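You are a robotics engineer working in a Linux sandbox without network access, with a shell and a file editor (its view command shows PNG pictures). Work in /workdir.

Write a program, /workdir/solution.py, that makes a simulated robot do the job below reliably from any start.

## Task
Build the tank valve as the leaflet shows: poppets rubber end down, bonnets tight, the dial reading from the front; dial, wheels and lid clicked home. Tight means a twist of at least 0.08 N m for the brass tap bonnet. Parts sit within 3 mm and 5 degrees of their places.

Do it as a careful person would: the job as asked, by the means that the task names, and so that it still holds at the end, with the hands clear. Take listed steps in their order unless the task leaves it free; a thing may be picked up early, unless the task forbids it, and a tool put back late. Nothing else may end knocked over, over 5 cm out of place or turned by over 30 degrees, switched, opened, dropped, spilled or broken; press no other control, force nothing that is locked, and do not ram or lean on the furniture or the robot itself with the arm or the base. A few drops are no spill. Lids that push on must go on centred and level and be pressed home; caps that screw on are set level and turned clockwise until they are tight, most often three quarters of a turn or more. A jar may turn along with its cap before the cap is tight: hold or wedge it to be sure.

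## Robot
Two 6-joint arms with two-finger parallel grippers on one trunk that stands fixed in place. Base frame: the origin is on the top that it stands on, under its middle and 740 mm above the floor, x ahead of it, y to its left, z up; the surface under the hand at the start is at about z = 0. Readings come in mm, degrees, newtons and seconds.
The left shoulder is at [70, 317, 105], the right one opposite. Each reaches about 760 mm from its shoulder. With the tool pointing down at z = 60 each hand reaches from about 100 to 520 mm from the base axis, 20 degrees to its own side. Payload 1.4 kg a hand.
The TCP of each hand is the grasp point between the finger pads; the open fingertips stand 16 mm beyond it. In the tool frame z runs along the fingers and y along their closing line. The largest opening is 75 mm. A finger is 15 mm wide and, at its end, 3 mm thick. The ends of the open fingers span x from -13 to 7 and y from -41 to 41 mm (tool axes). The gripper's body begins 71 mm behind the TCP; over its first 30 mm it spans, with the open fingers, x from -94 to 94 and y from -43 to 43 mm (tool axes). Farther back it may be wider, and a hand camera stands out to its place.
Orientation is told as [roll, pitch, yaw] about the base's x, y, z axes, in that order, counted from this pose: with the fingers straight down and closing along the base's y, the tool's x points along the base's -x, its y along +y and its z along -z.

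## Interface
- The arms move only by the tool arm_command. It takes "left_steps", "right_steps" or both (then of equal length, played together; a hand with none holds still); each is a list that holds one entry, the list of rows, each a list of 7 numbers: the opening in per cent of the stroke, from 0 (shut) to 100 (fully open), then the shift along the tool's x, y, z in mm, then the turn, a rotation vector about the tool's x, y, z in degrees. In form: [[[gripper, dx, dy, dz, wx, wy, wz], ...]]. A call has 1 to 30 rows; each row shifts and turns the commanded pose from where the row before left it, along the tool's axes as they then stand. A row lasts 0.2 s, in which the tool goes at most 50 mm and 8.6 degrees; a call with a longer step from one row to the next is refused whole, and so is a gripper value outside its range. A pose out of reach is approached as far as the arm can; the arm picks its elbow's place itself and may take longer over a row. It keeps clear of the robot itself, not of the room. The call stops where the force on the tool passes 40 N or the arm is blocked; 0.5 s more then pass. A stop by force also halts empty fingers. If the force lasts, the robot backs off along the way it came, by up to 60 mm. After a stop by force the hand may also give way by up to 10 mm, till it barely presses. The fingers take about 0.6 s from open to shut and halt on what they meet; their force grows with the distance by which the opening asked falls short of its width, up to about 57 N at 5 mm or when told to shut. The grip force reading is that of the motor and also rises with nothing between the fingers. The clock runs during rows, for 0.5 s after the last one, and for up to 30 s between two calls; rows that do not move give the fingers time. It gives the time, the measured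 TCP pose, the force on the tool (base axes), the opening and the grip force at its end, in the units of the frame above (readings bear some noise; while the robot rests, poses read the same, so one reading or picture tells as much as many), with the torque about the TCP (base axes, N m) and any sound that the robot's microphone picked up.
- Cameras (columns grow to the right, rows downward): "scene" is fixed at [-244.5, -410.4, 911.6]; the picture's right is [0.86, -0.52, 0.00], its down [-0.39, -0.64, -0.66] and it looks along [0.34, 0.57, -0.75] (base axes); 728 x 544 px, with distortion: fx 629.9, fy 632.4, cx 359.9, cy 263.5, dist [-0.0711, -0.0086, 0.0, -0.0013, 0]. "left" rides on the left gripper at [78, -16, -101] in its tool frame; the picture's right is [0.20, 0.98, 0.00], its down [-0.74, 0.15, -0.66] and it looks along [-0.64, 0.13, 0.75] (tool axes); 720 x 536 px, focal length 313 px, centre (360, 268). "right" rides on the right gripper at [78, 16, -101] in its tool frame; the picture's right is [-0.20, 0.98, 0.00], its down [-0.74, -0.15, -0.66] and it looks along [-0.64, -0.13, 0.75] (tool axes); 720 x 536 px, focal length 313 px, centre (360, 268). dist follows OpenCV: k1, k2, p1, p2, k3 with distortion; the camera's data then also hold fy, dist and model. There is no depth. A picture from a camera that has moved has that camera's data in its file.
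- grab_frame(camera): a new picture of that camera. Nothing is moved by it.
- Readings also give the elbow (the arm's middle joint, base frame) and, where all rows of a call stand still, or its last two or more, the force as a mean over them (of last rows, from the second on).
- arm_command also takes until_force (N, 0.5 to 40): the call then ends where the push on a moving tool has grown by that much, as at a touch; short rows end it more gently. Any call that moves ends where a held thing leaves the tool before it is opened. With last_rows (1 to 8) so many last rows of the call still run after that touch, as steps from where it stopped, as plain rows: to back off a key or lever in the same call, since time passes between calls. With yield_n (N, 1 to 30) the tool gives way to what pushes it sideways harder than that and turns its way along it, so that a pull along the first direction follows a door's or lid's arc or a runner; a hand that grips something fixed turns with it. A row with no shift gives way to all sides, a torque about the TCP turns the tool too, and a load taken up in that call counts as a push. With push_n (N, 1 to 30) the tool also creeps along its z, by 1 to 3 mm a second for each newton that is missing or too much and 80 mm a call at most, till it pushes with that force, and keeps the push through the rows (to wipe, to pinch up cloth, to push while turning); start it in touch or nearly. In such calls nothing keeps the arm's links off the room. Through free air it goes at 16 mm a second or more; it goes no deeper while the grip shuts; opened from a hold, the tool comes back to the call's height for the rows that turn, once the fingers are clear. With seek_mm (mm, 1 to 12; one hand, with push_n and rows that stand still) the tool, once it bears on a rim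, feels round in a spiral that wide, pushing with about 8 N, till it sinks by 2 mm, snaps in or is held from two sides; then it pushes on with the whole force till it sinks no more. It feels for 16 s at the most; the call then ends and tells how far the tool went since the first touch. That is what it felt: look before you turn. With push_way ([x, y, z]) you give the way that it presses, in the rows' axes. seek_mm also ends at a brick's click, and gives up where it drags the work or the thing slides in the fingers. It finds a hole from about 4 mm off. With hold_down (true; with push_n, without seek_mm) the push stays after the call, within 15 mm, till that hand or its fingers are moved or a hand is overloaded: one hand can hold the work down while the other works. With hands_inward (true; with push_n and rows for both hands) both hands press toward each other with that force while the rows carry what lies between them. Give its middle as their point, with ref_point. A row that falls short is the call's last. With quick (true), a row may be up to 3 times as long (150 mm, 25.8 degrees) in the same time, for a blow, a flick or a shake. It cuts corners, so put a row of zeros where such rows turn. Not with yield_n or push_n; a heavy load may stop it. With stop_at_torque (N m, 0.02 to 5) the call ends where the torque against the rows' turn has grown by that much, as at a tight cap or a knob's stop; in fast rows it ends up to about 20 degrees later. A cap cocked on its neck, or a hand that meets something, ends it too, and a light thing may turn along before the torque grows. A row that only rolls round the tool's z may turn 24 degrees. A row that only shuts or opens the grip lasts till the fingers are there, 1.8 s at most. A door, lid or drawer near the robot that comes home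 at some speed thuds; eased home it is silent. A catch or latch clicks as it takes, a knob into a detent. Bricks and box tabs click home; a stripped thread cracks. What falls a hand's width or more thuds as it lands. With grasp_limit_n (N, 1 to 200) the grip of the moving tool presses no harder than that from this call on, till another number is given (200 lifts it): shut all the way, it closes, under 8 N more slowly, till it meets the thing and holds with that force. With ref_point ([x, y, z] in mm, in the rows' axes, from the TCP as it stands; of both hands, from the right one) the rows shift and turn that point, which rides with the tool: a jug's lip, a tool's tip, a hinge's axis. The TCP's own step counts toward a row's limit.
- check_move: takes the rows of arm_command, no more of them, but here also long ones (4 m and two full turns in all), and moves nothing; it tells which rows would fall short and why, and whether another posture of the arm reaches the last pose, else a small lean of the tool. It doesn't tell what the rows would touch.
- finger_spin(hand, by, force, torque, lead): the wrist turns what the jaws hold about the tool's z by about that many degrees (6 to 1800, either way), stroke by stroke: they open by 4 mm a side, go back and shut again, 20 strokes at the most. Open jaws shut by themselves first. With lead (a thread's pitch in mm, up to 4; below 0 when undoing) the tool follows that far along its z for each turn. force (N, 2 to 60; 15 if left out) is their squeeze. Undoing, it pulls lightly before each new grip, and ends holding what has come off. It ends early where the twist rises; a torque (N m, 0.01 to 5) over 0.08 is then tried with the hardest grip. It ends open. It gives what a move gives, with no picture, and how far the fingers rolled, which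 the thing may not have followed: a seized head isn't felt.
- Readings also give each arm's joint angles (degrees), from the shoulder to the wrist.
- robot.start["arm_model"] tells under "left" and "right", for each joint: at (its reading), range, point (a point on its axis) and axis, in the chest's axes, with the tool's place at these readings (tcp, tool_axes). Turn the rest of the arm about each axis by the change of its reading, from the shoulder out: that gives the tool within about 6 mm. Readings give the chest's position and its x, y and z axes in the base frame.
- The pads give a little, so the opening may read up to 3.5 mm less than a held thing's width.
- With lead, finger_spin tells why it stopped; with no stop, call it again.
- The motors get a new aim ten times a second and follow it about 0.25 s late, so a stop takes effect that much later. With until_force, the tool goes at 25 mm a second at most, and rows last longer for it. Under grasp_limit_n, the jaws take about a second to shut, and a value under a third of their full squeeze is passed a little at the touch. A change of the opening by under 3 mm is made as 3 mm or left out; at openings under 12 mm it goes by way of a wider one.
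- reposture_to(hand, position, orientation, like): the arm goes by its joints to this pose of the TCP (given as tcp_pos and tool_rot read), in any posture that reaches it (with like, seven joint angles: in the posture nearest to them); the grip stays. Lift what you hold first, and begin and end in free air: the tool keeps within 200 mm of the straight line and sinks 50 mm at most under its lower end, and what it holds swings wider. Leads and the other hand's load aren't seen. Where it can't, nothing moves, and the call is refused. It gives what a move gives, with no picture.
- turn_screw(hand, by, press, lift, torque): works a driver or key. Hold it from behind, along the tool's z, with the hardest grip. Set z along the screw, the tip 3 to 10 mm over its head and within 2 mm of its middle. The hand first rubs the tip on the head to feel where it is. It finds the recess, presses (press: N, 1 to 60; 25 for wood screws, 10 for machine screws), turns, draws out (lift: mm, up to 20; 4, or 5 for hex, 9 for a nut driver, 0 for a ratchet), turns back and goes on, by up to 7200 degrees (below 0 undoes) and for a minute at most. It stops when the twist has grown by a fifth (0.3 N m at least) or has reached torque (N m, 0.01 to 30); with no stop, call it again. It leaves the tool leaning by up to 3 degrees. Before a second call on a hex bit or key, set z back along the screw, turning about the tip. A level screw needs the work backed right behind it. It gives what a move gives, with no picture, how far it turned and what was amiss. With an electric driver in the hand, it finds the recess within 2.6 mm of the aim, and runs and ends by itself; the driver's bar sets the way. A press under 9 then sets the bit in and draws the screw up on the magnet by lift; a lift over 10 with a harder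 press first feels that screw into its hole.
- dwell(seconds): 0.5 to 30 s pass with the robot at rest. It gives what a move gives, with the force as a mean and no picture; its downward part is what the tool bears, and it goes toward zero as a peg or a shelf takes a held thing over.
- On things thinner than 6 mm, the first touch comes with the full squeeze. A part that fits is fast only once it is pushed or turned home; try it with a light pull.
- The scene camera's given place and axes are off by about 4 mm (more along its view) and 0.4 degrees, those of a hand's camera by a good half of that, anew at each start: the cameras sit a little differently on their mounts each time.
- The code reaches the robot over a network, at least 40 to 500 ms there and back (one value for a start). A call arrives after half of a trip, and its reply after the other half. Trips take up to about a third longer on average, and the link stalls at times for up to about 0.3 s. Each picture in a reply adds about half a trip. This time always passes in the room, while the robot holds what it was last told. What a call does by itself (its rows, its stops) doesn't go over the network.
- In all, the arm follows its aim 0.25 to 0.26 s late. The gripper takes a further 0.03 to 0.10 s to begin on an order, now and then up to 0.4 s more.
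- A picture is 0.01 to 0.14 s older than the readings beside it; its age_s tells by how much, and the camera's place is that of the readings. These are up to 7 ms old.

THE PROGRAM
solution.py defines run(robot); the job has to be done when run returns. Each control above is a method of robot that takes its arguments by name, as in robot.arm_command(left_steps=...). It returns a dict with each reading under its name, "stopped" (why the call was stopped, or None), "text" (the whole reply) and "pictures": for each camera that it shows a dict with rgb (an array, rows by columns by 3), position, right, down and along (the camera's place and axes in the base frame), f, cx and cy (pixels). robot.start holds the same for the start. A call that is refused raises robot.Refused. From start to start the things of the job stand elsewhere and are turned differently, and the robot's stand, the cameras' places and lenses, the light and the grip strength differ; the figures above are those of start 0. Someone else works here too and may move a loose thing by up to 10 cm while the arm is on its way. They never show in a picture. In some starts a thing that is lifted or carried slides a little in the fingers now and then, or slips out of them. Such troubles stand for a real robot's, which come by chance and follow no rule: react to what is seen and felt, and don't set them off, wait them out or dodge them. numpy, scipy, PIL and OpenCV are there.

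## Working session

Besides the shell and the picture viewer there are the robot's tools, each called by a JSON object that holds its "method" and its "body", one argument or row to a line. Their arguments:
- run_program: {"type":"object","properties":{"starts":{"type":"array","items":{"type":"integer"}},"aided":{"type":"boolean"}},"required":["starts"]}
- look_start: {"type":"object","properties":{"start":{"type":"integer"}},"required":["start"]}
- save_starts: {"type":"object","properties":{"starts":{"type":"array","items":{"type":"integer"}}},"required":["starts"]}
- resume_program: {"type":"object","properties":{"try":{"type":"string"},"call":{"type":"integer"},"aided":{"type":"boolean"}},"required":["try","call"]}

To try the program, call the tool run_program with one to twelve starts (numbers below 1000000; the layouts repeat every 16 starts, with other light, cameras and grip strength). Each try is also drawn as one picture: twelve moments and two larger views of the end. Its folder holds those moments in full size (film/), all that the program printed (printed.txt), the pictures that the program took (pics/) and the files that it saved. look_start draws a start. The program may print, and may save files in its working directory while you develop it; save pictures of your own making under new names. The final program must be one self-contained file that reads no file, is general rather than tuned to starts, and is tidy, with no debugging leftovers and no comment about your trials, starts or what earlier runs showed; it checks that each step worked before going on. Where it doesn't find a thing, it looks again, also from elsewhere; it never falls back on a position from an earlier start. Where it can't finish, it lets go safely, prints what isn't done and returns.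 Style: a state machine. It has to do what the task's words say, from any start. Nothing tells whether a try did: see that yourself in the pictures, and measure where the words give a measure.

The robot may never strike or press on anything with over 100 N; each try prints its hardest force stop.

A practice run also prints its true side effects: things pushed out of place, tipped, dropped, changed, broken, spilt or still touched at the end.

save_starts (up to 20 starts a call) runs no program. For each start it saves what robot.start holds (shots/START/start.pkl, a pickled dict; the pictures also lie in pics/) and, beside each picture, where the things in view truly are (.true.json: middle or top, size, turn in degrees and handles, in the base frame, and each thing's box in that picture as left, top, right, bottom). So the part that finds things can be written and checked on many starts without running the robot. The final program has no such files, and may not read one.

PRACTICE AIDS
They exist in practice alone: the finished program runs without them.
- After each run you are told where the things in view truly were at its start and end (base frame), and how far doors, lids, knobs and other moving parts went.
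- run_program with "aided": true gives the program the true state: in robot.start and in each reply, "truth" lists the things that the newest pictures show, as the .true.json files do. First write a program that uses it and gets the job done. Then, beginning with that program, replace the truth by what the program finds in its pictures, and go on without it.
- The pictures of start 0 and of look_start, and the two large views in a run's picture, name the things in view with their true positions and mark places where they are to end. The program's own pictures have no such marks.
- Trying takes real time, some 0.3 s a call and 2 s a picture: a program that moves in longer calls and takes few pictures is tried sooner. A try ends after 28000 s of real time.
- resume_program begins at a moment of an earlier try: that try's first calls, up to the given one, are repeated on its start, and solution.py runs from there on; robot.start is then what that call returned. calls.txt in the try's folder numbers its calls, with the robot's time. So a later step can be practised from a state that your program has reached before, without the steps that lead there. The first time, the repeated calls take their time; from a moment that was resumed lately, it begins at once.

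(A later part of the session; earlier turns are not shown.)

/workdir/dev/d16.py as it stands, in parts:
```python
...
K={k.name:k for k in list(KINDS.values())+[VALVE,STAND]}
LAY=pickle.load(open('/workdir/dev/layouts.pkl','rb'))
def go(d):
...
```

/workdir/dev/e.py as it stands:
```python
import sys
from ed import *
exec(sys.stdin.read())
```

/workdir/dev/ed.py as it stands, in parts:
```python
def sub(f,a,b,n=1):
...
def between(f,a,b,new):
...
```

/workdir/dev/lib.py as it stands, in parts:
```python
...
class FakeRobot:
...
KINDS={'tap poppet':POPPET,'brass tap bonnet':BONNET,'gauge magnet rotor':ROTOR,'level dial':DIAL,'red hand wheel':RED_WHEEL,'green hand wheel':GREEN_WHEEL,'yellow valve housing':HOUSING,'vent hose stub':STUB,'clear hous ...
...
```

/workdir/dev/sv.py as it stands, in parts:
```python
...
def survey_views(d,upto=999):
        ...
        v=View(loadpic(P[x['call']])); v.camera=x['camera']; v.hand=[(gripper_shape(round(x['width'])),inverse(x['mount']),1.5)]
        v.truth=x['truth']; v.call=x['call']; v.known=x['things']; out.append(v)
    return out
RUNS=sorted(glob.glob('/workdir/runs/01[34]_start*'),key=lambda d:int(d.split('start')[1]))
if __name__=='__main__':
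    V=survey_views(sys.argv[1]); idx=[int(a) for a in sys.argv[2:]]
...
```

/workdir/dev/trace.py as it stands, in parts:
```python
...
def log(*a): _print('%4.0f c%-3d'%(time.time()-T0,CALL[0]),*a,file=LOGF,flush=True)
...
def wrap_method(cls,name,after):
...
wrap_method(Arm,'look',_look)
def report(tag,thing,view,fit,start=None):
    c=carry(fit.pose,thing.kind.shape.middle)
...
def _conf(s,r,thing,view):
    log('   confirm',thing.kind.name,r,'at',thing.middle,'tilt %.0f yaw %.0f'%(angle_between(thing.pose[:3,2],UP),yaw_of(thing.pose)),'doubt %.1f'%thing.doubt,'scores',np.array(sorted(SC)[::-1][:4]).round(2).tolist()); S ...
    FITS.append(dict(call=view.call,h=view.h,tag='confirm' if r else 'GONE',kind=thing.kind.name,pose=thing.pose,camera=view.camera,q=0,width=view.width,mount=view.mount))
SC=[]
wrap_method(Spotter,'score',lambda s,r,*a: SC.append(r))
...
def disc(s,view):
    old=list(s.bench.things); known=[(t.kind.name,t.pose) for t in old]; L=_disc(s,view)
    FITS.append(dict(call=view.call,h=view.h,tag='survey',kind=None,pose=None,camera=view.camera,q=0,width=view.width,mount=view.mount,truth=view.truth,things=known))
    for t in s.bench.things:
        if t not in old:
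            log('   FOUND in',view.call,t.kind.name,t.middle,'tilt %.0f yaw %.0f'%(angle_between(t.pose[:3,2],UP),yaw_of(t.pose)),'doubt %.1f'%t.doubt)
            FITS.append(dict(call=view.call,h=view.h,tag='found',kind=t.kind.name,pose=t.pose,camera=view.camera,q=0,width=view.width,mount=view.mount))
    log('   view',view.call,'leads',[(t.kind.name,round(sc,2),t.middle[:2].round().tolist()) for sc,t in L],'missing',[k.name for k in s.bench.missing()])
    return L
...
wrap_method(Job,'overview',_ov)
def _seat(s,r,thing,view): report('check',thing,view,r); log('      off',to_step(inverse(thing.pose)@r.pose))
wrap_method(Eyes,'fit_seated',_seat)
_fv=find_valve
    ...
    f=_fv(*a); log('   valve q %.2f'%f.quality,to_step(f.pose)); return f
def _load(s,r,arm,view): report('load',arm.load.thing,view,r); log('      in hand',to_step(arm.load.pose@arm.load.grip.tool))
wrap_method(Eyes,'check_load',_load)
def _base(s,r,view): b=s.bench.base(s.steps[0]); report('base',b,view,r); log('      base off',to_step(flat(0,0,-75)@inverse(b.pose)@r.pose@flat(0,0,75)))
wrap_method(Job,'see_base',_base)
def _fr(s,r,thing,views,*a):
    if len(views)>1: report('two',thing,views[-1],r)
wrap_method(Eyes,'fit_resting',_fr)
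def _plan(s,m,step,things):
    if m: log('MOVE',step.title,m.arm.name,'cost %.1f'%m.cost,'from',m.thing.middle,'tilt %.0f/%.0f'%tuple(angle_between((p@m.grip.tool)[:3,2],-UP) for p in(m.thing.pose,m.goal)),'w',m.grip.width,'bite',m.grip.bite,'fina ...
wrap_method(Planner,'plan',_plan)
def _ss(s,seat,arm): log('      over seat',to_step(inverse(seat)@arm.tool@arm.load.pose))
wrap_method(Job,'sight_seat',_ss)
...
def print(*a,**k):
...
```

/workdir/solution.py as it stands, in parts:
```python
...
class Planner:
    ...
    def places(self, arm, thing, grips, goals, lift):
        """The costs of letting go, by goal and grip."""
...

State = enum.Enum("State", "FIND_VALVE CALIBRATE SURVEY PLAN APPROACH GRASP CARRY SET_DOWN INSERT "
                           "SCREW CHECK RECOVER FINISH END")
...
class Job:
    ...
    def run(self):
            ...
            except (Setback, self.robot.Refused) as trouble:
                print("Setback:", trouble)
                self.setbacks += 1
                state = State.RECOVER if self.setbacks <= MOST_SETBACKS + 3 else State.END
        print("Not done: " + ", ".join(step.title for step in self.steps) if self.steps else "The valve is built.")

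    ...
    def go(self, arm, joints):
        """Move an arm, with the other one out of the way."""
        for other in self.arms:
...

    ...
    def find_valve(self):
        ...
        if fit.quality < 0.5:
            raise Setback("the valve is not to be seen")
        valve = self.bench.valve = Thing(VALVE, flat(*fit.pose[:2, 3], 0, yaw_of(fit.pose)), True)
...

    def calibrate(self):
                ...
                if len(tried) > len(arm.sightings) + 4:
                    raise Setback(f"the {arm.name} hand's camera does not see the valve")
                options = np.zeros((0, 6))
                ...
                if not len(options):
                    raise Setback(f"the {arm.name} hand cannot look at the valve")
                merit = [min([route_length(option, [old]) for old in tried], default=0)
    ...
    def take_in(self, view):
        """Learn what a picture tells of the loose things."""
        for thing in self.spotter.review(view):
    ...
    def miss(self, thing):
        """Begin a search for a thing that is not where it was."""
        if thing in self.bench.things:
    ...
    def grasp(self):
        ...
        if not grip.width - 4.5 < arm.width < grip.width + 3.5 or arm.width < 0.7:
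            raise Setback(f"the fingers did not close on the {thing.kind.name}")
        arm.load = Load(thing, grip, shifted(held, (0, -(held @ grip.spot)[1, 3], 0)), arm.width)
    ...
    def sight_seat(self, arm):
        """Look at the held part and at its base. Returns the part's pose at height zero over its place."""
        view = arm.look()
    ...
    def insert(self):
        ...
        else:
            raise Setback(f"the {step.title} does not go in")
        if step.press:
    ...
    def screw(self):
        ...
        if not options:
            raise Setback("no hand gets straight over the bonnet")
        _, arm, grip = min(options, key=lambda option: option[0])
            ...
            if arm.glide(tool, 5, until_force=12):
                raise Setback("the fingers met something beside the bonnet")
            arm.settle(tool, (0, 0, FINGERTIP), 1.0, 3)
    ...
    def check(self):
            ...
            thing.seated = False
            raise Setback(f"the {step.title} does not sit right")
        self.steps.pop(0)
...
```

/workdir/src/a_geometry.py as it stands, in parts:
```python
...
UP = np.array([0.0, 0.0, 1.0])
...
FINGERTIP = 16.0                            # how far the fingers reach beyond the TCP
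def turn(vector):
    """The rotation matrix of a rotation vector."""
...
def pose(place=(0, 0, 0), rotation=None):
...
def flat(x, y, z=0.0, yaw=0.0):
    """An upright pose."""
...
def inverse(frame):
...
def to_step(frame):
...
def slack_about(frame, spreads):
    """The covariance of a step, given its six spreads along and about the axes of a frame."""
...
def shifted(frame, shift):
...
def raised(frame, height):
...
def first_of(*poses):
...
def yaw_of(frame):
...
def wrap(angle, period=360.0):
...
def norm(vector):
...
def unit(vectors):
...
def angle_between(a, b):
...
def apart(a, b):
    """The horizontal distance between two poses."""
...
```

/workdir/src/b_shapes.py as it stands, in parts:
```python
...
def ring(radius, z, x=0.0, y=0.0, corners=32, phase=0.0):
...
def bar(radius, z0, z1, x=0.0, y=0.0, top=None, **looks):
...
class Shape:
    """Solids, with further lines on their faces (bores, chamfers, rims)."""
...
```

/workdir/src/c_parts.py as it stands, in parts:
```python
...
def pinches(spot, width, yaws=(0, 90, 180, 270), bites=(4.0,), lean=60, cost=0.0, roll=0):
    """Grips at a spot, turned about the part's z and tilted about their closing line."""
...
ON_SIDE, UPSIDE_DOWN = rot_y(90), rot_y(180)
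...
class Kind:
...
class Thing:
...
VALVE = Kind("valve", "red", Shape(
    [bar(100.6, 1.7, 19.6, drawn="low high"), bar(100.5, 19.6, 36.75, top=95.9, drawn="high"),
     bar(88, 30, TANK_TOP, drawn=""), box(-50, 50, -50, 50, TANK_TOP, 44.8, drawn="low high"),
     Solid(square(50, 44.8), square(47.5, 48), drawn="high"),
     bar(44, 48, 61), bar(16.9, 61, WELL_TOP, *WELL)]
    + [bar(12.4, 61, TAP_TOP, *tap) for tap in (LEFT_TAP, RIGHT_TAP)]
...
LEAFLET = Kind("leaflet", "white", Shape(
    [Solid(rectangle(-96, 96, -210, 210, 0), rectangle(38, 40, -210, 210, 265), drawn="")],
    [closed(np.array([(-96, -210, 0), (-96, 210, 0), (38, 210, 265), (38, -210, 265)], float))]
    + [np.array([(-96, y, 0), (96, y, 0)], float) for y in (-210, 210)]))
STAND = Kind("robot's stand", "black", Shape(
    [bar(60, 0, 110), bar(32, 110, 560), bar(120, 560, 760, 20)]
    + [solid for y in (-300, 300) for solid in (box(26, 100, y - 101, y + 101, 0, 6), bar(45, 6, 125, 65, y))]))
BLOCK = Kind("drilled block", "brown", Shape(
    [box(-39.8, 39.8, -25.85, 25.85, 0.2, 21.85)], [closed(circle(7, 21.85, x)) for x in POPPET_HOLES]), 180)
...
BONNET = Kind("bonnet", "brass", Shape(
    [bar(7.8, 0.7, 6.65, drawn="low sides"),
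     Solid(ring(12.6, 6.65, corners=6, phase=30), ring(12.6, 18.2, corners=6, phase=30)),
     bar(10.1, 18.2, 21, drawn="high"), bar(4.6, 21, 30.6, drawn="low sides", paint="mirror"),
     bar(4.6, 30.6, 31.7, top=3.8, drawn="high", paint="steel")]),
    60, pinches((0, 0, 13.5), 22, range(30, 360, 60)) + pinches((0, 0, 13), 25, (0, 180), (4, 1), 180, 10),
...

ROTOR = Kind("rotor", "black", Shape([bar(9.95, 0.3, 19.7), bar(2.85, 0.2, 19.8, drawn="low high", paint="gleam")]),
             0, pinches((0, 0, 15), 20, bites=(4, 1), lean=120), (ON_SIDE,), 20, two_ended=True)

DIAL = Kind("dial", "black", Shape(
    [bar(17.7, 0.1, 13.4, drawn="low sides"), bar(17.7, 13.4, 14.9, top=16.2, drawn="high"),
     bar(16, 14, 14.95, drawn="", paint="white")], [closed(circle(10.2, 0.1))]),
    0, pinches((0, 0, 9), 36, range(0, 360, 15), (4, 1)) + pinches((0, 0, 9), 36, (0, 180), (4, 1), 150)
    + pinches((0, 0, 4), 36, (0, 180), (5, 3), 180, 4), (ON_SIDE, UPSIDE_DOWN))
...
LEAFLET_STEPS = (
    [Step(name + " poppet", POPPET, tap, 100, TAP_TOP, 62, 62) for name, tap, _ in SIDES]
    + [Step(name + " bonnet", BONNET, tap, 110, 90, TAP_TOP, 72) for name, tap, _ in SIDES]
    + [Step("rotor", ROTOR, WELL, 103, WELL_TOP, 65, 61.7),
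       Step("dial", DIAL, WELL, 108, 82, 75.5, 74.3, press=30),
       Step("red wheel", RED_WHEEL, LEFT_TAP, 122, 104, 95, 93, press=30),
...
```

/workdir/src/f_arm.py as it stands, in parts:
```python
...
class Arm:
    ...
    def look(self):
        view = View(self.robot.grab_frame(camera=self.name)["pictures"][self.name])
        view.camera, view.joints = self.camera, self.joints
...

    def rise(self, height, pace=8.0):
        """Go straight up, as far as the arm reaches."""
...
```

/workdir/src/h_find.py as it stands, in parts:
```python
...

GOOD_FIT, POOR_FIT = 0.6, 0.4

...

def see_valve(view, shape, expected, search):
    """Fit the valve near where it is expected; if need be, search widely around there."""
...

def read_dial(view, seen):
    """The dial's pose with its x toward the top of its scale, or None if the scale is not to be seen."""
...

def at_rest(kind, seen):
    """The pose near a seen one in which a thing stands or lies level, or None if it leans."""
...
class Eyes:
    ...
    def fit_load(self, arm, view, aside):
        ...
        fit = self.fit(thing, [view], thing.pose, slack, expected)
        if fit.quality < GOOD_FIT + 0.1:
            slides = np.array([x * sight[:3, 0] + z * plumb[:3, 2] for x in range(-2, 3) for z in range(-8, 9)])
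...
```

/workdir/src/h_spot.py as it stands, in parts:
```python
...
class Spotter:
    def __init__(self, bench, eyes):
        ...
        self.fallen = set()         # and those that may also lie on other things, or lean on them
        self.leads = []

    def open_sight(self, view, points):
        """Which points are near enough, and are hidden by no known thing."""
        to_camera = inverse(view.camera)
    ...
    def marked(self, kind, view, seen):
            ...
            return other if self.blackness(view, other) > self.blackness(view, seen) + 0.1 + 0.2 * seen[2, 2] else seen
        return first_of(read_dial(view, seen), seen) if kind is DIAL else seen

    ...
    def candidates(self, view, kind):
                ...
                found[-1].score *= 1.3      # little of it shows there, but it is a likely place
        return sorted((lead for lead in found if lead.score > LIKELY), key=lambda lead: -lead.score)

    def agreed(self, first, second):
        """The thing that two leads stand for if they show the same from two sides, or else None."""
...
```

View /workdir/v/a.png

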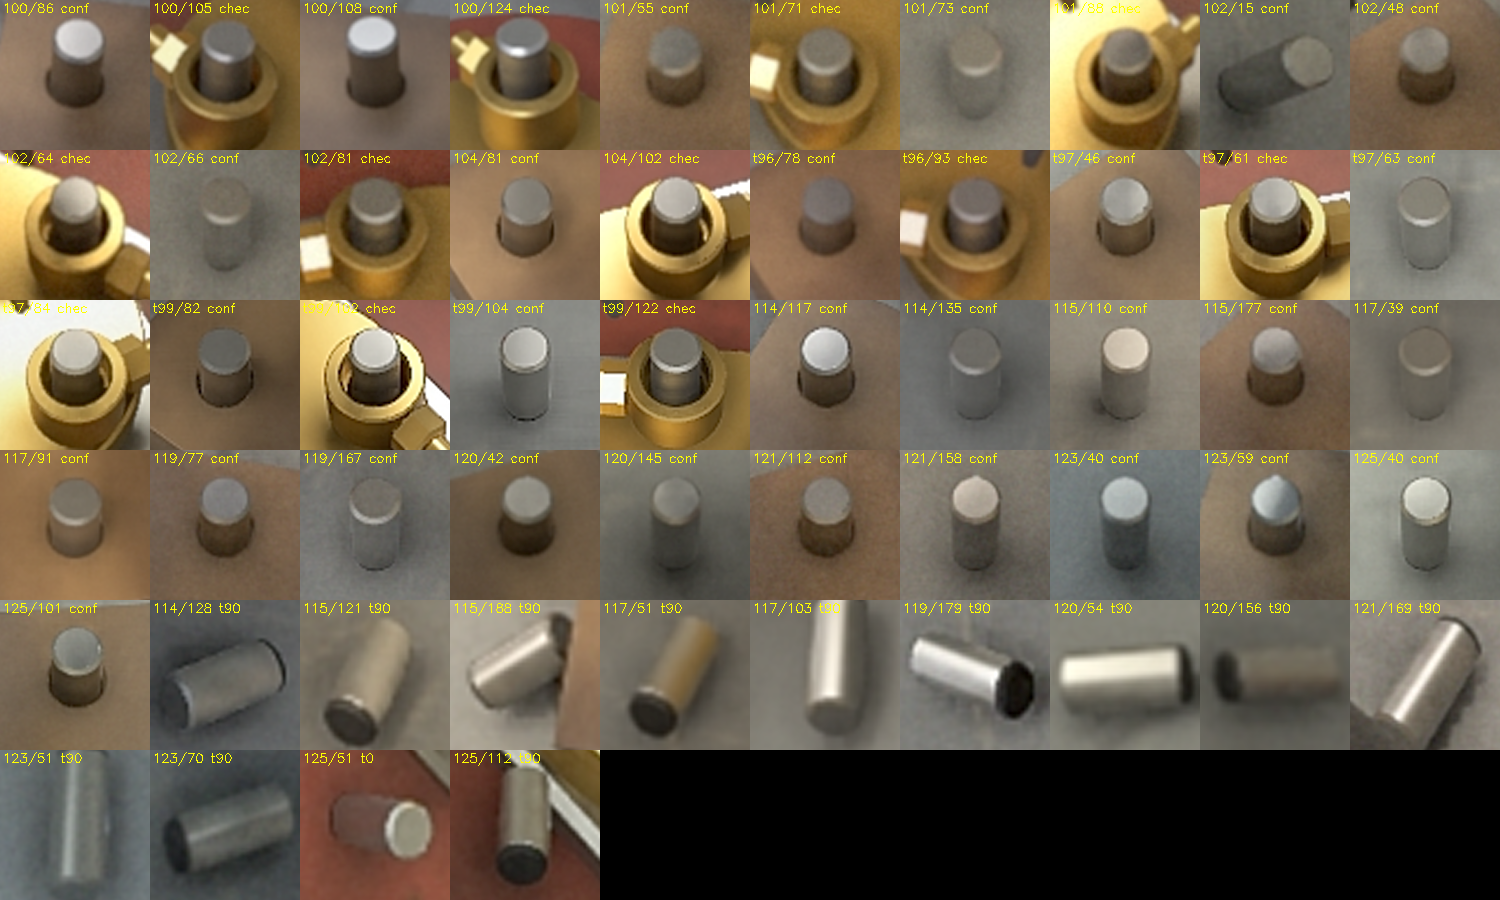

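```bash
cd /workdir && python3 dev/e.py <<'E'
between('c_parts.py','ROTOR = Kind(','DIAL = Kind(','''ROTOR = Kind("rotor", "black", Shape(
    [bar(9.15, 0.1, 0.95, top=10, drawn="low"), bar(10, 0.95, 19.05), bar(10, 19.05, 19.9, top=9.15, drawn="high"),
     bar(3, 0, 20, drawn="low high", paint="gleam")]),
    0, pinches((0, 0, 15), 20, bites=(4, 1), lean=120), (ON_SIDE,), 20, two_ended=True)

''')
sub('h_find.py','''        if fit.quality < GOOD_FIT + 0.1:''','''        if fit.quality < GOOD_FIT:''')
sub('h_find.py','GOOD_FIT, POOR_FIT = 0.6, 0.4','GOOD_FIT, POOR_FIT = 0.68, 0.4')
sub('h_spot.py','''        self.leads = []

''','''        self.leads = []
        self.misgrips = []          # places where the fingers closed on nothing

''')
sub('h_spot.py','''        return sorted((lead for lead in found if lead.score > LIKELY), key=lambda lead: -lead.score)''',
'''        return sorted((lead for lead in found if lead.score > LIKELY
                       and sum(norm(place - lead.thing.middle) < 12 for place in self.misgrips) < 2),
                      key=lambda lead: -lead.score)''')
E
cat > src/j_search.py <<'E'

# --------------------------------------------------------------------------------------
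# Where to look next for things that are missing.
# --------------------------------------------------------------------------------------

class Search:
    """The hope that a missing thing is at each of some places: cells of the bench, and leads."""

    def __init__(self, bench, centre, spreads, fallen=False):
        """spreads: pairs of a distance from the centre and the hope for a cell within it."""
        self.bench = bench
        cells = CELLS[::6, ::6].reshape(-1, 3)
        reach = np.min([np.linalg.norm(cells - foot(arm.side)[:3, 3], axis=1) for arm in bench.arms], axis=0)
        cells = cells[(reach < 780) & bench.within(cells)]
        self.places = cells + np.outer(12 + fallen * bench.floor(cells), UP)
        away = np.linalg.norm(cells[:, :2] - centre[:2], axis=1)
        self.hope = sum(share / (1 + (away / radius) ** 8) for radius, share in spreads)
        self.limits = np.full(len(cells), 5.0 if fallen else 8.0)   # the doubt at which a look tells nothing
        self.sides = np.zeros_like(cells)                           # from where a lead was last seen
        self.kinds = [None] * len(cells)

    def chances(self, camera):
        """How likely a hand's camera at a pose is to show well enough what is at each place."""
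        local, eye = carry(inverse(camera), self.places), camera[:3, 3]
        x, y = (local[:, :2] / np.maximum(local[:, 2:], 1)).T
        open_sight = (np.abs(x) < 1.05) & (-0.78 < y) & (y < 0.5) & ((y < -0.2) | (np.abs(x) > 0.45 + 0.6 * y))
        fresh = np.where(np.sum(unit(eye - self.places) * self.sides, axis=1) < 0.9, 1.0, 0.4)
        return open_sight * fresh * np.clip(2 - 2 * doubt_from(eye, self.places) / self.limits, 0, 1)

    def looked(self, view, leads):
        if view.joints is not None:
            shown = view.shows(carry(inverse(view.camera), self.places))
            self.hope *= 1 - self.chances(view.camera) * np.where(shown, 0.85, 0.4)
        for lead in leads:
            kind, place = lead.thing.kind, lead.thing.middle
            near = np.flatnonzero(np.linalg.norm(self.places - place, axis=1) < 35)
            index = next((index for index in near if self.kinds[index] is kind), len(self.kinds))
            if index == len(self.kinds):
                self.places, self.sides = np.vstack([self.places, place]), np.vstack([self.sides, UP])
                self.hope, self.limits = np.r_[self.hope, 700 * (lead.score - LIKELY) + 10], np.r_[self.limits, 3.5]
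                self.kinds.append(kind)
            elif lead.thing.doubt < 2.5:
                self.places[index], self.hope[index] = place, 3 * self.hope[index]
            self.sides[index] = unit(view.camera[:3, 3] - place)

    def next_look(self):
        """The arm and the joint angles that promise the most for the way."""
        missing = [None] + self.bench.missing()
        taken = self.bench.gaps(np.c_[self.places, np.zeros(len(self.places))][:, None]) < 1
        hope = self.hope * [kind in missing for kind in self.kinds] * ~taken + 1e-12
        options = []
        for index in self.bench.dice.choice(len(hope), 8, p=hope ** 1.5 / np.sum(hope ** 1.5)):
            for arm in self.bench.arms:
                rows = self.bench.vantages(arm, self.places[index], (170, 400), 400, alone=True)[:25]
                for joints, tool in zip(rows, arm.frames(rows)[-1] if len(rows) else ()):
                    gain = hope @ self.chances(tool @ arm.mount)
                    options.append((gain / (400 + route_length(arm.joints, [joints])), arm, joints))
        if not options:
            self.hope **= 0.5
            raise Setback("no arm can look where things may be")
        return max(options, key=lambda option: option[0])[1:]

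E
cat > src/k_job.py <<'E'

# --------------------------------------------------------------------------------------
# The job, as a state machine. Each state is a method that returns the next state.
# --------------------------------------------------------------------------------------

State = enum.Enum("State", "FIND_VALVE CALIBRATE SURVEY PLAN APPROACH GRASP CARRY SET_DOWN INSERT "
                           "RELEASE SCREW CHECK RECOVER FINISH END")

TIGHT, PITCH = 0.2, 1.25    # N m that a bonnet is turned to, and mm that it sinks in a turn
HOVER = 3.0                 # a part is lined up this far over what it goes into
MOST_SETBACKS, MOST_MOVES, MOST_LOOKS = 16, 30, 48      # for one step


class Job:
    def __init__(self, robot):
        self.robot = robot
        self.arms = [Arm(robot, "left"), Arm(robot, "right")]
        self.bench = Bench(self.arms)
        self.eyes, self.planner = Eyes(self.bench), Planner(self.bench)
        self.spotter = Spotter(self.bench, self.eyes)
        self.calibration = self.search = None
        self.first_views = []               # those of the valve that the arms were calibrated by
        self.steps = list(LEAFLET_STEPS)    # those that are still to be done
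        self.arm = self.arms[0]             # the one that is at work
        self.move = None                    # the one that is under way
        self.placed = None                  # a part that is on the valve, but not yet checked
        self.fast = False                   # whether that part has clicked, or is tight
        self.setbacks = self.moves = self.looks = 0

    def run(self):
        state = State.FIND_VALVE
        while state is not State.END:
            try:
                state = getattr(self, state.name.lower())()
            except (Setback, self.robot.Refused) as trouble:
                print("Setback:", trouble)
                self.setbacks += 1
                state = (State.RECOVER if self.setbacks <= MOST_SETBACKS + 3 else
                         State.FINISH if self.setbacks <= MOST_SETBACKS + 6 else State.END)
        print("Not done: " + ", ".join(step.title for step in self.steps) if self.steps else "The valve is built.")

    @property
    def step(self):
        return self.steps[0]

    def park(self, arm):
        if np.abs(arm.joints - PARKED).max() > 8:
            self.bench.travel(arm, PARKED)

    def go(self, arm, joints):
        """Move an arm, with the other one out of the way."""
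        for other in self.arms:
            if other is not arm:
                self.park(other)
        self.arm = arm
        self.bench.travel(arm, np.ravel(joints))

    def look_from_elsewhere(self, arm, point, tried, room=20):
        """A picture of a point on the valve, from joint angles unlike those tried so far."""
        options = np.zeros((0, 6))
        for distances in ((180, 290), (290, 400), (400, 560)):
            if len(options) < 25:
                options = np.vstack([options, self.bench.vantages(arm, point, distances, room=room, alone=True)])
        if not len(options):
            raise Setback(f"the {arm.name} hand cannot look at the valve")
        tried.append(max(options, key=lambda option: min([route_length(option, [old]) for old in tried], default=0)
                         - 0.25 * route_length(arm.joints, [option])))
        arm.opening = 15
        self.go(arm, tried[-1])
        return arm.look()

    def overview(self):
        return View(self.robot.grab_frame(camera="scene")["pictures"]["scene"])

    # Getting to know the bench --------------------------------------------------------

    def find_valve(self):
        views = [View(self.robot.start["pictures"]["scene"])]
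        for arm in self.arms:
            if arm.opening == STROKE:
                arm.find_fingers()
            arm.opening = 15
            self.bench.travel(arm, PARKED + (35 * (self.setbacks % 3), 0, 0, 0, 0, 0))
        views.append(self.overview())
        fit = max(map(find_valve, views), key=lambda fit: fit.quality)
        if fit.quality < 0.5:
            fit = max((find_valve(arm.look(), (20, 20, 20, 5, 5, 8)) for arm in self.arms), key=lambda fit: fit.quality)
        if fit.quality < 0.5:
            raise Setback("the valve is not to be seen")
        valve = self.bench.valve = Thing(VALVE, flat(*fit.pose[:2, 3], 0, yaw_of(fit.pose)), True)
        fit = max((find_leaflet(view, valve.pose) for view in views), key=lambda fit: fit.quality)
        self.bench.things += [valve, Thing(LEAFLET, flat(*fit.pose[:2, 3], 0, yaw_of(fit.pose)), True)]
        self.calibration = Calibration(self.arms, valve)
        return State.CALIBRATE

    def calibrate(self):
        valve = self.bench.valve
        for arm in self.arms:
            tried = [joints for joints, *_ in arm.sightings]
            while len(arm.sightings) < 7:
                if len(tried) > len(arm.sightings) + 4:
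                    raise Setback(f"the {arm.name} hand's camera does not see the valve")
                view = self.look_from_elsewhere(arm, carry(valve.pose, (0, 0, 55)), tried,
                                                45 if len(arm.sightings) < 3 else 20)
                fit = see_valve(view, valve.pose)
                if fit.quality > 0.58:
                    self.calibration.add(arm, view, fit)
                    self.first_views.append((arm, view))
                view.maps.clear()
        self.search = Search(self.bench, valve.middle, [(480, 1.0)])
        for arm, view in self.first_views:
            view.camera = arm.frames(view.joints)[-1][0] @ arm.mount
        self.first_views.sort(key=lambda each: each[1].camera[2, 3])
        while self.first_views:
            self.take_in(self.first_views.pop()[1])
        self.take_in(self.overview())
        return State.SURVEY

    def take_in(self, view):
        """Learn what a picture tells of the loose things."""
        for thing in self.spotter.review(view):
            self.miss(thing)
        self.search.looked(view, self.spotter.discover(view))

    def miss(self, thing, fallen=False):
        """Begin a search for a thing that is not where it was."""
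        if thing in self.bench.things:
            self.bench.things.remove(thing)
        if fallen:
            self.spotter.upset.add(thing.kind)
            self.spotter.fallen.add(thing.kind)
        self.search = Search(self.bench, thing.middle, [(130, 1.0), (260, 0.2), (600, 0.04)],
                             thing.kind in self.spotter.fallen)
        self.looks = 0

    def survey(self):
        missing = set(self.bench.missing()) - {BLOCK}
        if self.placed or not missing or self.looks >= MOST_LOOKS / 3 and self.bench.find(self.step.kind):
            return State.PLAN
        if self.looks >= MOST_LOOKS:
            print(f"The {self.step.title} is nowhere to be seen.")
            return State.FINISH
        self.looks += 1
        if self.looks == 8:
            self.spotter.upset |= missing
        if self.looks == MOST_LOOKS // 2:
            self.spotter.fallen |= missing
            self.search = Search(self.bench, self.bench.valve.middle, [(130, 2.0), (600, 1.0)], True)
        arm, joints = self.search.next_look()
        arm.opening = 15
        self.go(arm, joints)
        if self.looks % 4 == 0:
            self.take_in(self.overview())
        self.take_in(arm.look())
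        return State.SURVEY

    # Fetching a part ------------------------------------------------------------------

    def plan(self):
        self.moves += 1
        if self.moves > MOST_MOVES:
            return State.FINISH
        if self.placed:
            return State.CHECK
        self.move = self.planner.plan(self.step, self.bench.find(self.step.kind))
        if self.move is None:
            for thing in self.bench.find(self.step.kind):
                self.miss(thing)
            raise Setback(f"no arm can bring the {self.step.title} to its place")
        return State.APPROACH

    def approach(self):
        arm, thing, grip, start = self.move.arm, self.move.thing, self.move.grip, self.move.start
        arm.opening, thing.pose = min(grip.width + PLAY, STROKE), start
        self.go(arm, arm.joints_for(raised(start @ grip.tool, LIFT)))
        view = arm.look()
        there = self.spotter.confirm(thing, view)
        gone = self.spotter.review(view, skip=thing) + [thing] * (not there)
        change = to_step(inverse(start @ grip.spot) @ thing.pose @ grip.spot)
        if not gone and norm(change[:3]) < 8 and norm(change[3:]) < 7:
            return State.GRASP
        self.move, thing.pose = None, first_of(at_rest(thing.kind, thing.pose), thing.pose)
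        for each in gone:
            self.miss(each)
        if gone:
            self.take_in(view)
        return State.SURVEY

    def grasp(self):
        arm, thing, grip = self.arm, self.move.thing, self.move.grip
        tool = thing.pose @ grip.tool
        arm.glide(raised(tool, 25))
        if not arm.glide(tool, 5, until_force=12):
            arm.settle(tool, (0, 0, FINGERTIP), 1.2, 3)
        if arm.short_of(tool) > 4:
            raise Setback(f"the fingers did not get down to the {thing.kind.name}")
        held = inverse(arm.tool) @ thing.pose
        arm.set_fingers(0, grasp_limit_n=thing.kind.squeeze)
        if not grip.width - 4.5 < arm.width < grip.width + 3.5 or arm.width < 0.7:
            self.spotter.misgrips += [thing.middle] * (arm.width < 0.7)
            self.spotter.upset.add(thing.kind)
            raise Setback(f"the fingers did not close on the {thing.kind.name}")
        held = shifted(held, (0, -(held @ grip.spot)[1, 3], 0))
        arm.load = Load(thing, grip, held, held, arm.width)
        arm.rise(LIFT, 10)
        self.check_load(arm.look(), aside=1.0)
        arm.load.taken = arm.load.pose
        return State.CARRY

    def check_load(self, view, aside=0.3):
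        """See how the held part sits in the fingers. One that has slid much is taken anew."""
        load, fit = self.arm.load, self.eyes.fit_load(self.arm, view, aside)
        if fit.quality > POOR_FIT:
            load.thing.pose = faced(load.thing.kind, view, fit.pose)
            load.pose = inverse(self.arm.tool) @ load.thing.pose
        shift, tilt = load.slide
        if self.move.final and (shift > 4.5 or tilt > 12):
            raise Setback(f"the {load.thing.kind.name} has slid in the fingers")

    def carry(self):
        arm, lift = self.arm, self.step.clear - self.step.release if self.move.final else LIFT
        self.go(arm, arm.joints_for(raised(self.move.goal, lift) @ inverse(arm.load.pose)))
        return State.INSERT if self.move.final else State.SET_DOWN

    def let_go(self, lift):
        arm, load = self.arm, self.arm.load
        arm.load = self.move = None
        arm.relax()
        load.thing.pose = arm.tool @ load.pose
        arm.set_fingers(load.grip.width + LET_GO)
        arm.rise(lift)

    def set_down(self):
        arm, thing = self.arm, self.move.thing
        self.check_load(arm.look())
        tool = self.move.goal @ inverse(arm.load.pose)
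        arm.glide(raised(tool, 10), 10)
        arm.settle(raised(tool, 7), (0, 0, FINGERTIP), 2.0, 1)
        for force in (5, 9):
            arm.glide(raised(tool, -5), 2, until_force=force)
            if arm.tool[2, 3] < tool[2, 3] + 2:
                break
        if arm.tool[2, 3] > tool[2, 3] + 7:
            raise Setback(f"the {thing.kind.name} does not get down to the bench there")
        self.spotter.upset.add(thing.kind)
        self.let_go(LIFT)
        thing.pose = first_of(at_rest(thing.kind, thing.pose), thing.pose)
        return State.SURVEY

    # Putting it in --------------------------------------------------------------------

    def see_base(self, view):
        base = self.bench.base(self.step)
        return self.eyes.fit(base, [view], base.pose, slack_about(pose((0, 0, 70)), (2, 2, 2, 0.4, 0.4, 0.6))).pose

    def sight_seat(self):
        """Look at the held part and at its base. Returns the part's pose at height zero over its place."""
        view = self.arm.look()
        self.check_load(view)
        return self.step.seat(self.see_base(view), 0, self.move.goal)

    def insert(self):
        arm, step, load = self.arm, self.step, self.arm.load
        tool_at = lambda height: seat @ pose(UP * height) @ inverse(load.pose)
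        height = lambda: (inverse(seat) @ arm.tool @ load.pose)[2, 3]
        seat, arm.clicked = self.sight_seat(), False
        for level in np.arange(step.clear, step.mouth + HOVER + 10, -25):
            arm.settle(tool_at(level), load.pose[:3, 3], 2.5, 1)
        arm.glide(tool_at(step.mouth + HOVER), 5, until_force=10)
        for attempt in range(7):
            seat = self.sight_seat()
            if attempt > 1:
                seat = seat @ pose(0.4 * attempt * ring(0.6, 0, corners=3, phase=40 * attempt)[attempt % 3])
            arm.settle(tool_at(step.mouth + HOVER - 1), load.pose[:3, 3], 0.5)
            for level in (step.mouth - 3, step.release - 3):
                if arm.glide(tool_at(level), 2, until_force=7):
                    break
            if height() > step.release + 2:
                seat = self.sight_seat()
            for force in (10, 14):
                if step.release + 2 < height() < step.mouth - 3 and not step.press:
                    arm.relax()
                    arm.glide(tool_at(step.release - 3 - force / 3), 2, until_force=force)
            if step.press and height() < max(step.mouth - 3, step.release + 2):
                arm.press(step.press)
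                if not arm.clicked:
                    seat = self.sight_seat()
            if arm.clicked and step.press or height() < (step.home + 1 if step.press else step.release + 2):
                return State.RELEASE
            arm.glide(raised(arm.tool, step.mouth + HOVER - height()), 3)
        raise Setback(f"the {step.title} does not go in")

    def release(self):
        step, thing, like = self.step, self.move.thing, self.move.goal
        self.placed, self.fast, thing.seated = thing, self.arm.clicked, True
        try:
            self.let_go(step.clear - step.release)
        finally:
            thing.pose = step.seat(self.bench.base(step).pose, step.release if step.kind is BONNET else step.home, like)
        return State.CHECK

    def screw(self):
        thing, step, valve = self.placed, self.step, self.bench.valve
        midway = step.seat(valve.pose, (step.release + step.home) / 2, thing.pose)
        grips = [grip for grip in BONNET.grips if grip.spot[2, 2] < -0.999 and grip.width < 23]
        options = [(cost + 0.02 * abs(arm.joints_for(midway @ grip.tool)[0, 5]), arm, grip) for arm in self.arms
                   for cost, grip in zip(self.planner.access(arm, midway[None], grips, 12, 25, [thing])[0], grips)
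                   if cost < np.inf]
        if not options:
            raise Setback("no hand gets straight over the bonnet")
        _, arm, grip = min(options, key=lambda option: option[0])
        self.move, arm.opening = Move(arm, thing, grip, midway, midway, True, 0.0), grip.width + 12
        self.go(arm, arm.joints_for(raised(midway @ grip.tool, 25)))
        tool = self.see_base(arm.look()) @ inverse(valve.pose) @ midway @ grip.tool
        stalls = 0
        for _ in range(9):
            tool = tool @ flat(0, 0, 0, yaw_of(inverse(tool) @ arm.tool))
            if arm.glide(tool, 5, until_force=12) and arm.short_of(tool) > 4:
                raise Setback("the fingers met something beside the bonnet")
            arm.settle(tool, (0, 0, FINGERTIP), 1.0, 3)
            stalls = stalls + 1 if arm.spin(290, TIGHT, PITCH) else 0
            if stalls == 2:
                break
        self.fast, self.move = stalls == 2, None
        arm.rise(25)
        return State.CHECK

    def judge(self, view):
        """What a picture tells of the placed part: its fit, and its step from where it is to end."""
        thing, step, base = self.placed, self.step, self.bench.base(self.step)
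        view.camera = base.pose @ inverse(self.see_base(view)) @ view.camera
        fit = self.eyes.fit_seated(thing, view)
        fit.pose = self.spotter.marked(thing.kind, view, fit.pose)
        return fit, to_step(inverse(step.seat(base.pose, step.home, fit.pose)) @ fit.pose)

    def check(self):
        thing, step, tried, fits = self.placed, self.step, [self.arm.joints], []
        for attempt in range(3):
            fit, off = self.judge(self.look_from_elsewhere(self.arm, thing.middle, tried) if attempt else self.arm.look())
            straight = fit.quality > POOR_FIT and norm(off[:2]) < 2.5 and norm(off[3:]) < 4.5
            if straight and step.kind is BONNET and off[2] < 8 and (off[2] > 2 or not self.fast):
                thing.pose, self.moves = fit.pose, self.moves + 5
                return State.SCREW if self.moves <= MOST_MOVES else State.FINISH
            if straight and off[2] < (1 if step.press and not self.fast else 2.5):
                thing.pose, self.placed = fit.pose, None
                self.steps.pop(0)
                self.setbacks = self.moves = 0
                self.planner.failed.clear()
                return State.SURVEY if self.steps else State.FINISH
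            fits.append(fit)
        fit = max(fits, key=lambda fit: fit.quality)
        thing.pose, thing.seated, self.placed = fit.pose, False, None
        self.spotter.upset.add(thing.kind)
        if fit.quality < GOOD_FIT:
            self.miss(thing, fallen=True)
        raise Setback(f"the {step.title} does not sit right")

    # Getting out of trouble -----------------------------------------------------------

    def recover(self):
        arm, move = self.arm, self.move
        if arm.load and arm.slipped:
            move.thing.pose = arm.tool @ arm.load.pose
            if move.final and apart(move.thing.pose, move.goal) < 5 and move.thing.pose[2, 3] < self.step.mouth + 5:
                return State.RELEASE
            arm.load = None
            self.miss(move.thing, fallen=True)
        elif move:
            self.planner.failed.append((move.arm, (move.goal if arm.load else move.start) @ move.grip.tool))
        if arm.load:
            self.move = self.planner.put_down(move)
            if move.final and apart(arm.tool @ arm.load.pose, move.goal) < 20:
                arm.rise(self.step.clear - (arm.tool @ arm.load.pose)[2, 3])
            return State.CARRY
        self.move = None
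        if move and self.bench.room(arm, arm.joints, arm.width)[0][0] < 10:
            arm.set_fingers(max(arm.opening, arm.width + LET_GO, move.grip.width + LET_GO))
            arm.rise(30)
        if self.setbacks >= MOST_SETBACKS or not self.steps:
            return State.FINISH
        return State.SURVEY if self.search else State.CALIBRATE if self.calibration else State.FIND_VALVE

    def finish(self):
        if self.arm.load:
            self.arm.lower()
            self.let_go(LIFT)
        for arm in sorted(self.arms, key=lambda arm: arm.tool[2, 3]):
            self.park(arm)
        return State.END


def run(robot):
    Job(robot).run()
E
python3 dev/e.py <<'E'
sub('f_arm.py','''    def rise(self, height, pace=8.0):''','''    def short_of(self, tool):
        """How far the fingertips are from where they would be with the tool at a pose."""
        return norm(carry(tool, UP * FINGERTIP) - carry(self.tool, UP * FINGERTIP))

    def lower(self):
        """Go straight down until the hand bears on something, as far as the arm reaches."""
        while self.reaches(raised(self.tool, -20)) and self.tool[2, 3] > 0:
            height = self.tool[2, 3]
            if self.glide(raised(self.tool, -20), 4, until_force=8) or self.tool[2, 3] > height - 5:
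                break

    def rise(self, height, pace=8.0):''')
between('h_find.py','def see_valve(','def read_dial(','''def see_valve(view, expected):
    """Fit the valve near where it is expected; if need be, search widely around there."""
    leeway = (20, 20, 20, 6, 6, 6)
    fit = fit_shape(VALVE.shape, expected, [view], leeway, (6, 4, 3, 2, 1.5))
    if fit.quality < 0.65:
        middle = carry(expected, (0, 0, 55))
        ray = middle - view.camera[:3, 3]
        poses = [pose(middle, turn(unit(ray) * roll)) @ pose(-middle) @ expected for roll in range(-9, 10, 3)]
        across = np.linalg.svd(ray[None])[2][[1, 2, 0]]
        shifts = level_shifts(0.2, 0.009, (-0.08, -0.04, 0, 0.04, 0.08)) @ across * norm(ray)
        for _, start in search_shape(view, VALVE.shape, poses, shifts, keep=3, spread=3):
            other = fit_shape(VALVE.shape, start, [view], leeway, (8, 6, 4, 3, 2, 1.5))
            fit = max(fit, other, key=lambda each: each.quality)
    return fit


''')
between('h_find.py','def read_dial(','def at_rest(','''def faced(kind, view, seen):
    """A seen pose; a dial's is turned so that its x points to the top of its scale, if that shows."""
    if kind is not DIAL or seen[2, 2] < 0.8:
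        return seen
    angles = np.arange(-180, 180, 2.0)
    points = carry(inverse(view.camera) @ seen, ring(11.5, 14.9, corners=len(angles), phase=-180))
    shown = view.shows(points)
    if shown.mean() < 0.6:
        return seen
    colours = view.sample(view.pixels(points)[:, None])[:, 0]
    tint = np.log(colours[:, 0] + 10) - np.log(colours[:, 1] + 10)
    turns = np.arange(-180, 180, 0.5)
    at = wrap(angles[shown] - turns[:, None])
    scales = np.interp(at, (-92, -86, 51, 57, 86, 92), (0, -0.6, -0.6, 1, 1, 0))
    matches = unit(scales - scales.mean(axis=1, keepdims=True)) @ unit(tint[shown] - tint[shown].mean())
    return seen @ flat(0, 0, 0, turns[matches.argmax()]) if matches.max() > 0.8 else seen


''')
sub('h_spot.py','''        return first_of(read_dial(view, seen), seen) if kind is DIAL else seen''','''        return faced(kind, view, seen)''')
E
python3 - <<'E'
s=open('/workdir/dev/trace.py').read()
s=s.replace("[(t.kind.name,round(sc,2),t.middle[:2].round().tolist()) for sc,t in L]","[(l.thing.kind.name,round(float(l.score),2),l.thing.middle.round().tolist()) for l in L]")
s=s.replace("known=[(t.kind.name,t.pose) for t in old]","known=[(t.kind.name,t.pose,t.seated) for t in old]")
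s=s.replace("things=known))","things=known,upset=[k.name for k in s.upset],fallen=[k.name for k in s.fallen]))")
s=s.replace("np.array(sorted(SC)[::-1][:4]).round(2).tolist()); SC.clear()","np.array(sorted(SC)[::-1][:4]).round(2).tolist(),*tr(thing,view)); SC.clear()")
s=s.replace("mount=view.mount))\nSC=[]","mount=view.mount,things=[(t.kind.name,t.pose,t.seated) for t in s.bench.things if t is not thing]))\nSC=[]")
s=s.replace("'doubt %.1f'%t.doubt)","'doubt %.1f'%t.doubt,*tr(t,view))")
s=s.replace("def report(","""def tr(thing,view):
    T=[t for t in view.truth if KINDS.get(t['name']) is thing.kind]; t=min(T,key=lambda t:norm(thing.middle-t['centre']),default=None)
    return ['TRUE',t['centre'],t['tilt'],t['yaw']] if t else []
def report(""")
s=s.replace("""def _seat(s,r,thing,view): report('check',thing,view,r); log('      off',to_step(inverse(thing.pose)@r.pose))
wrap_method(Eyes,'fit_seated',_seat)""","""def _seat(s,r,view):
    report('check',s.placed,view,r[0]); log('      off',r[1],'likeness',np.round(s.spotter.likeness(Thing(s.placed.kind,r[0].pose),view),2).tolist() if 0 else '','fast',s.fast)
    FITS[-1]['things']=[(t.kind.name,t.pose,t.seated) for t in s.bench.things if t is not s.placed]
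wrap_method(Job,'judge',_seat)""")
s=s.replace("""def _load(s,r,arm,view): report('load',arm.load.thing,view,r); log('      in hand',to_step(arm.load.pose@arm.load.grip.tool))
wrap_method(Eyes,'check_load',_load)""","""def _load(s,r,arm,view,aside): report('load',arm.load.thing,view,r); log('      in hand',to_step(inverse(arm.tool)@r.pose@arm.load.grip.tool),'slide',to_step(inverse(arm.load.pinch)@inverse(arm.tool)@r.pose@inverse(arm.load.taken)@arm.load.pinch))
wrap_method(Eyes,'fit_load',_load)""")
s=s.replace("""def _base(s,r,view): b=s.bench.base(s.steps[0]); report('base',b,view,r); log('      base off',to_step(flat(0,0,-75)@inverse(b.pose)@r.pose@flat(0,0,75)))""",
"""LASTFIT=[None]
wrap_method(Eyes,'fit',lambda s,r,*a:LASTFIT.__setitem__(0,r))
def _base(s,r,view): b=s.bench.base(s.steps[0]); report('base',b,view,LASTFIT[0]); log('      base off',to_step(flat(0,0,-75)@inverse(b.pose)@r@flat(0,0,75)))""")
s=s.replace("""    if len(views)>1: report('two',thing,views[-1],r)""","""    pass""")
s=s.replace("for p in(m.thing.pose,m.goal))","for p in(m.start,m.goal))")
s=s.replace("'RELAY %s'%m.goal[:3,3])","'RELAY %s tilt %.0f>%.0f'%(m.goal[:3,3],angle_between(m.start[:3,2],UP),angle_between(m.goal[:3,2],UP)))")
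s=s.replace("def _ss(s,seat,arm): log('      over seat',to_step(inverse(seat)@arm.tool@arm.load.pose))","def _ss(s,seat): log('      over seat',to_step(inverse(seat)@s.arm.tool@s.arm.load.pose))")
open('/workdir/dev/trace.py','w').write(s)
s=open('/workdir/dev/sv.py').read()
s=s.replace("v.known=x['things'];","v.known=[t[:2] for t in x['things']]; v.rec=x;")
open('/workdir/dev/sv.py','w').write(s)
E
cat > dev/g1.py <<'E'
from lib import *
from multiprocessing import Pool
K={k.name:k for k in list(KINDS.values())+[VALVE,STAND]}
def setup(st):
    r=FakeRobot(st); arms=[Arm(r,'left'),Arm(r,'right')]; b=Bench(arms)
    for a in arms: a.joints=PARKED.copy(); a.sightings=[0]*7
    b.things+=[Thing(K[n],p,K[n] in (VALVE,LEAFLET)) for n,p in pickle.load(open('/workdir/dev/layouts.pkl','rb'))[st] if K[n] is not STAND]; b.valve=b.things[1]
    b.ground=[t.pose[:2,3] for t in b.things[2:] if t.kind is not LEAFLET]
    return b
def describe(step,m):
    tp=m.start@m.grip.tool; tq=m.goal@m.grip.tool
    return f'  {step.title:16s} {m.arm.name:5s} cost {m.cost:5.1f} from {m.thing.pose[:2,3].round()} tilt {angle_between(tp[:3,2],-UP):.0f}/{angle_between(tq[:3,2],-UP):.0f} w {m.grip.width} bite {m.grip.bite} {"" if m.final else "RELAY "+str(m.goal[:3,3].round())+" %.0f>%.0f"%(angle_between(m.start[:3,2],UP),angle_between(m.goal[:3,2],UP))}'
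def do_step(b,P,step,out,only=None):
    """returns the number of moves, 0 if none"""
    for k in range(6):
        th=[only] if only else b.find(step.kind)
        t=time.time(); m=P.plan(step,th)
        if m is None: out.append(f'  {step.title}: NO PLAN {[to_step(x.pose) for x in th]} {time.time()-t:.1f}s'); break
        if not m.final or m.cost>15 or time.time()-t>3 or only: out.append(describe(step,m)+f' {time.time()-t:.1f}s')
        m.thing.pose=m.goal
        if m.final: m.thing.seated=True; m.thing.pose=step.seat(b.base(step).pose,step.home,m.goal); return k+1
    th[0].pose=step.seat(b.base(step).pose,step.home); th[0].seated=True; return 0
def go(st):
    b=setup(st); P=Planner(b); out=[f'== {st} valve {to_step(b.valve.pose)}']
    for step in LEAFLET_STEPS: do_step(b,P,step,out)
    return '\n'.join(out)
if __name__=='__main__':
    with Pool(2) as p:
        for o in p.imap(go,[int(a) for a in sys.argv[1:]] or range(16)): print(o)
E
time OMP_NUM_THREADS=1 python3 dev/g1.py
```

```text
== 0 valve [315.52 250.52   0.     0.     0.     0.15]
  left bonnet      left  cost  24.3 from [228. 584.] tilt 30/60 w 25 bite 4  0.1s
  right bonnet     left  cost  59.3 from [255. 500.] tilt 0/0 w 25 bite 4 RELAY [106. 518.  11.] 90>90 0.3s
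  right bonnet     left  cost  25.1 from [106. 518.] tilt 38/52 w 25 bite 4  0.0s
== 1 valve [ 315.61 -299.29    0.      0.      0.     -0.12]
  left poppet      right cost   4.2 from [ 333. -135.] tilt 0/0 w 12 bite 4  3.0s
  right bonnet     right cost  26.4 from [202.  26.] tilt 38/52 w 25 bite 4  0.1s
  right hose stub  right cost  24.6 from [ 199. -747.] tilt 15/15 w 40 bite 4.0 RELAY [270.  90.   0.] 0>0 0.3s
== 2 valve [315.8  -98.87   0.     0.     0.     0.01]
  left poppet      right cost   4.5 from [171. -82.] tilt 0/0 w 12 bite 4  3.8s
  right hose stub  right cost  20.9 from [ 236. -237.] tilt 0/0 w 40 bite 4.0 RELAY [ 300. -450.    0.] 0>0 0.3s
== 3 valve [315.5  -98.95   0.     0.     0.    -0.06]
  left poppet      right cost   4.4 from [192. -69.] tilt 0/0 w 12 bite 4  3.7s
  right bonnet     left  cost  48.1 from [157. 269.] tilt 38/52 w 25 bite 4  0.4s
== 4 valve [314.88 -99.95   0.     0.     0.     0.02]
  right bonnet     left  cost  25.9 from [327. 212.] tilt 38/52 w 25 bite 4  0.1s
== 5 valve [ 315.93 -301.22    0.      0.      0.      0.12]
  right bonnet     right cost  58.9 from [182.  26.] tilt 0/0 w 25 bite 4 RELAY [106.  98.  11.] 90>90 0.4s
  right bonnet     right cost  25.4 from [106.  98.] tilt 38/52 w 25 bite 4  0.1s
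== 6 valve [ 314.81 -199.31    0.      0.      0.     -0.06]
  left poppet      right cost   4.3 from [281. -34.] tilt 0/0 w 12 bite 4  3.5s
  right bonnet     left  cost  51.5 from [280. 169.] tilt 52/38 w 25 bite 1 RELAY [120.  30.   0.] 90>0 0.4s
  lid              left  cost  16.6 from [556. 137.] tilt 38/38 w 37 bite 5  0.1s
== 7 valve [315.49 -99.42   0.     0.     0.    -0.09]
  left poppet      right cost   4.5 from [173. -78.] tilt 0/0 w 12 bite 4  3.2s
  right bonnet     left  cost  26.2 from [233. 238.] tilt 37/52 w 25 bite 4  0.1s
== 8 valve [315.47  -0.49   0.     0.     0.     0.05]
  left poppet      left  cost   4.8 from [239. 108.] tilt 0/0 w 12 bite 4  3.1s
  right bonnet     left  cost  36.1 from [157. 410.] tilt 38/52 w 25 bite 4  0.0s
== 9 valve [314.97  -0.69   0.     0.     0.    -0.04]
  left poppet      left  cost   5.0 from [371. 178.] tilt 0/0 w 12 bite 4  3.1s
  right bonnet     left  cost  33.3 from [244. 238.] tilt 37/52 w 25 bite 4  0.1s
== 10 valve [500.69 -84.69   0.     0.     0.    90.04]
  right bonnet     left  cost  61.3 from [ 122. -154.] tilt 8/8 w 25 bite 4 RELAY [390. 106.  11.] 90>90 0.2s
  right bonnet     right cost  24.1 from [390. 106.] tilt 38/52 w 25 bite 4  0.0s
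  housing: NO PLAN [array([753.,  14.,   0.,   0.,   0., -81.])] 0.0s
  left hose stub: NO PLAN [array([ 615., -125.,    0.,   -0.,   -0., -141.]), array([ 750., -116.,    0.,   -0.,   -0., -120.])] 0.3s
  right hose stub: NO PLAN [array([ 750., -116.,    0.,   -0.,   -0., -120.])] 0.1s
== 11 valve [315.43   0.21   0.     0.     0.     0.02]
  left poppet      left  cost   5.1 from [151.  38.] tilt 0/0 w 12 bite 4  3.6s
  right bonnet     left  cost  59.8 from [235. 298.] tilt 8/8 w 25 bite 4 RELAY [316. 180.  11.] 90>90 0.3s
  right bonnet     right cost  24.0 from [316. 180.] tilt 38/52 w 25 bite 4  0.1s
== 12 valve [ 316.32 -100.4     0.      0.      0.     -0.21]
  left poppet      right cost   4.5 from [241.  57.] tilt 0/0 w 12 bite 4  3.5s
  left bonnet      right cost  33.2 from [162.  97.] tilt 52/37 w 25 bite 1  0.1s
  right bonnet     left  cost  65.0 from [358. 174.] tilt 0/0 w 25 bite 4 RELAY [398. 134.  11.] 90>90 0.4s
  right bonnet     left  cost  30.7 from [398. 134.] tilt 38/52 w 25 bite 1  0.1s
  right hose stub  right cost  52.9 from [ 148. -333.] tilt 15/15 w 31.5 bite 5 RELAY [ 300. -450.    0.] 0>0 0.3s
== 13 valve [314.61   0.36   0.     0.     0.    -0.05]
  left poppet      left  cost   4.9 from [195.  52.] tilt 0/0 w 12 bite 4  3.1s
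  right bonnet     left  cost  57.0 from [145. 350.] tilt 30/60 w 25 bite 4  0.3s
  left hose stub   right cost  22.3 from [ 414. -225.] tilt 0/0 w 40 bite 4.0 RELAY [ 210. -210.    0.] 0>0 0.7s
== 14 valve [ 315.51 -200.65    0.      0.      0.      0.06]
  left poppet      right cost   4.8 from [109. -45.] tilt 0/0 w 12 bite 4  3.5s
  right bonnet     left  cost  34.1 from [379. 228.] tilt 38/52 w 25 bite 4  0.1s
  red wheel        left  cost  18.5 from [341. -84.] tilt 30/30 w 33 bite 1  0.3s
  right hose stub  right cost  20.8 from [ 267. -313.] tilt 0/0 w 40 bite 4.0 RELAY [ 270. -510.    0.] 0>0 0.3s
  lid              right cost  16.3 from [480. 112.] tilt 38/38 w 37 bite 5  0.1s
== 15 valve [315.7  -98.77   0.     0.     0.    -0.02]
  left poppet      right cost   4.4 from [245.  32.] tilt 0/0 w 12 bite 4  3.9s
  left bonnet      left  cost  23.6 from [295.  64.] tilt 37/52 w 25 bite 4  0.1s
  right bonnet     left  cost  25.8 from [273. 176.] tilt 38/52 w 25 bite 4  0.1s
real	1m1.412s
user	1m54.511s
sys	0m3.898s
```

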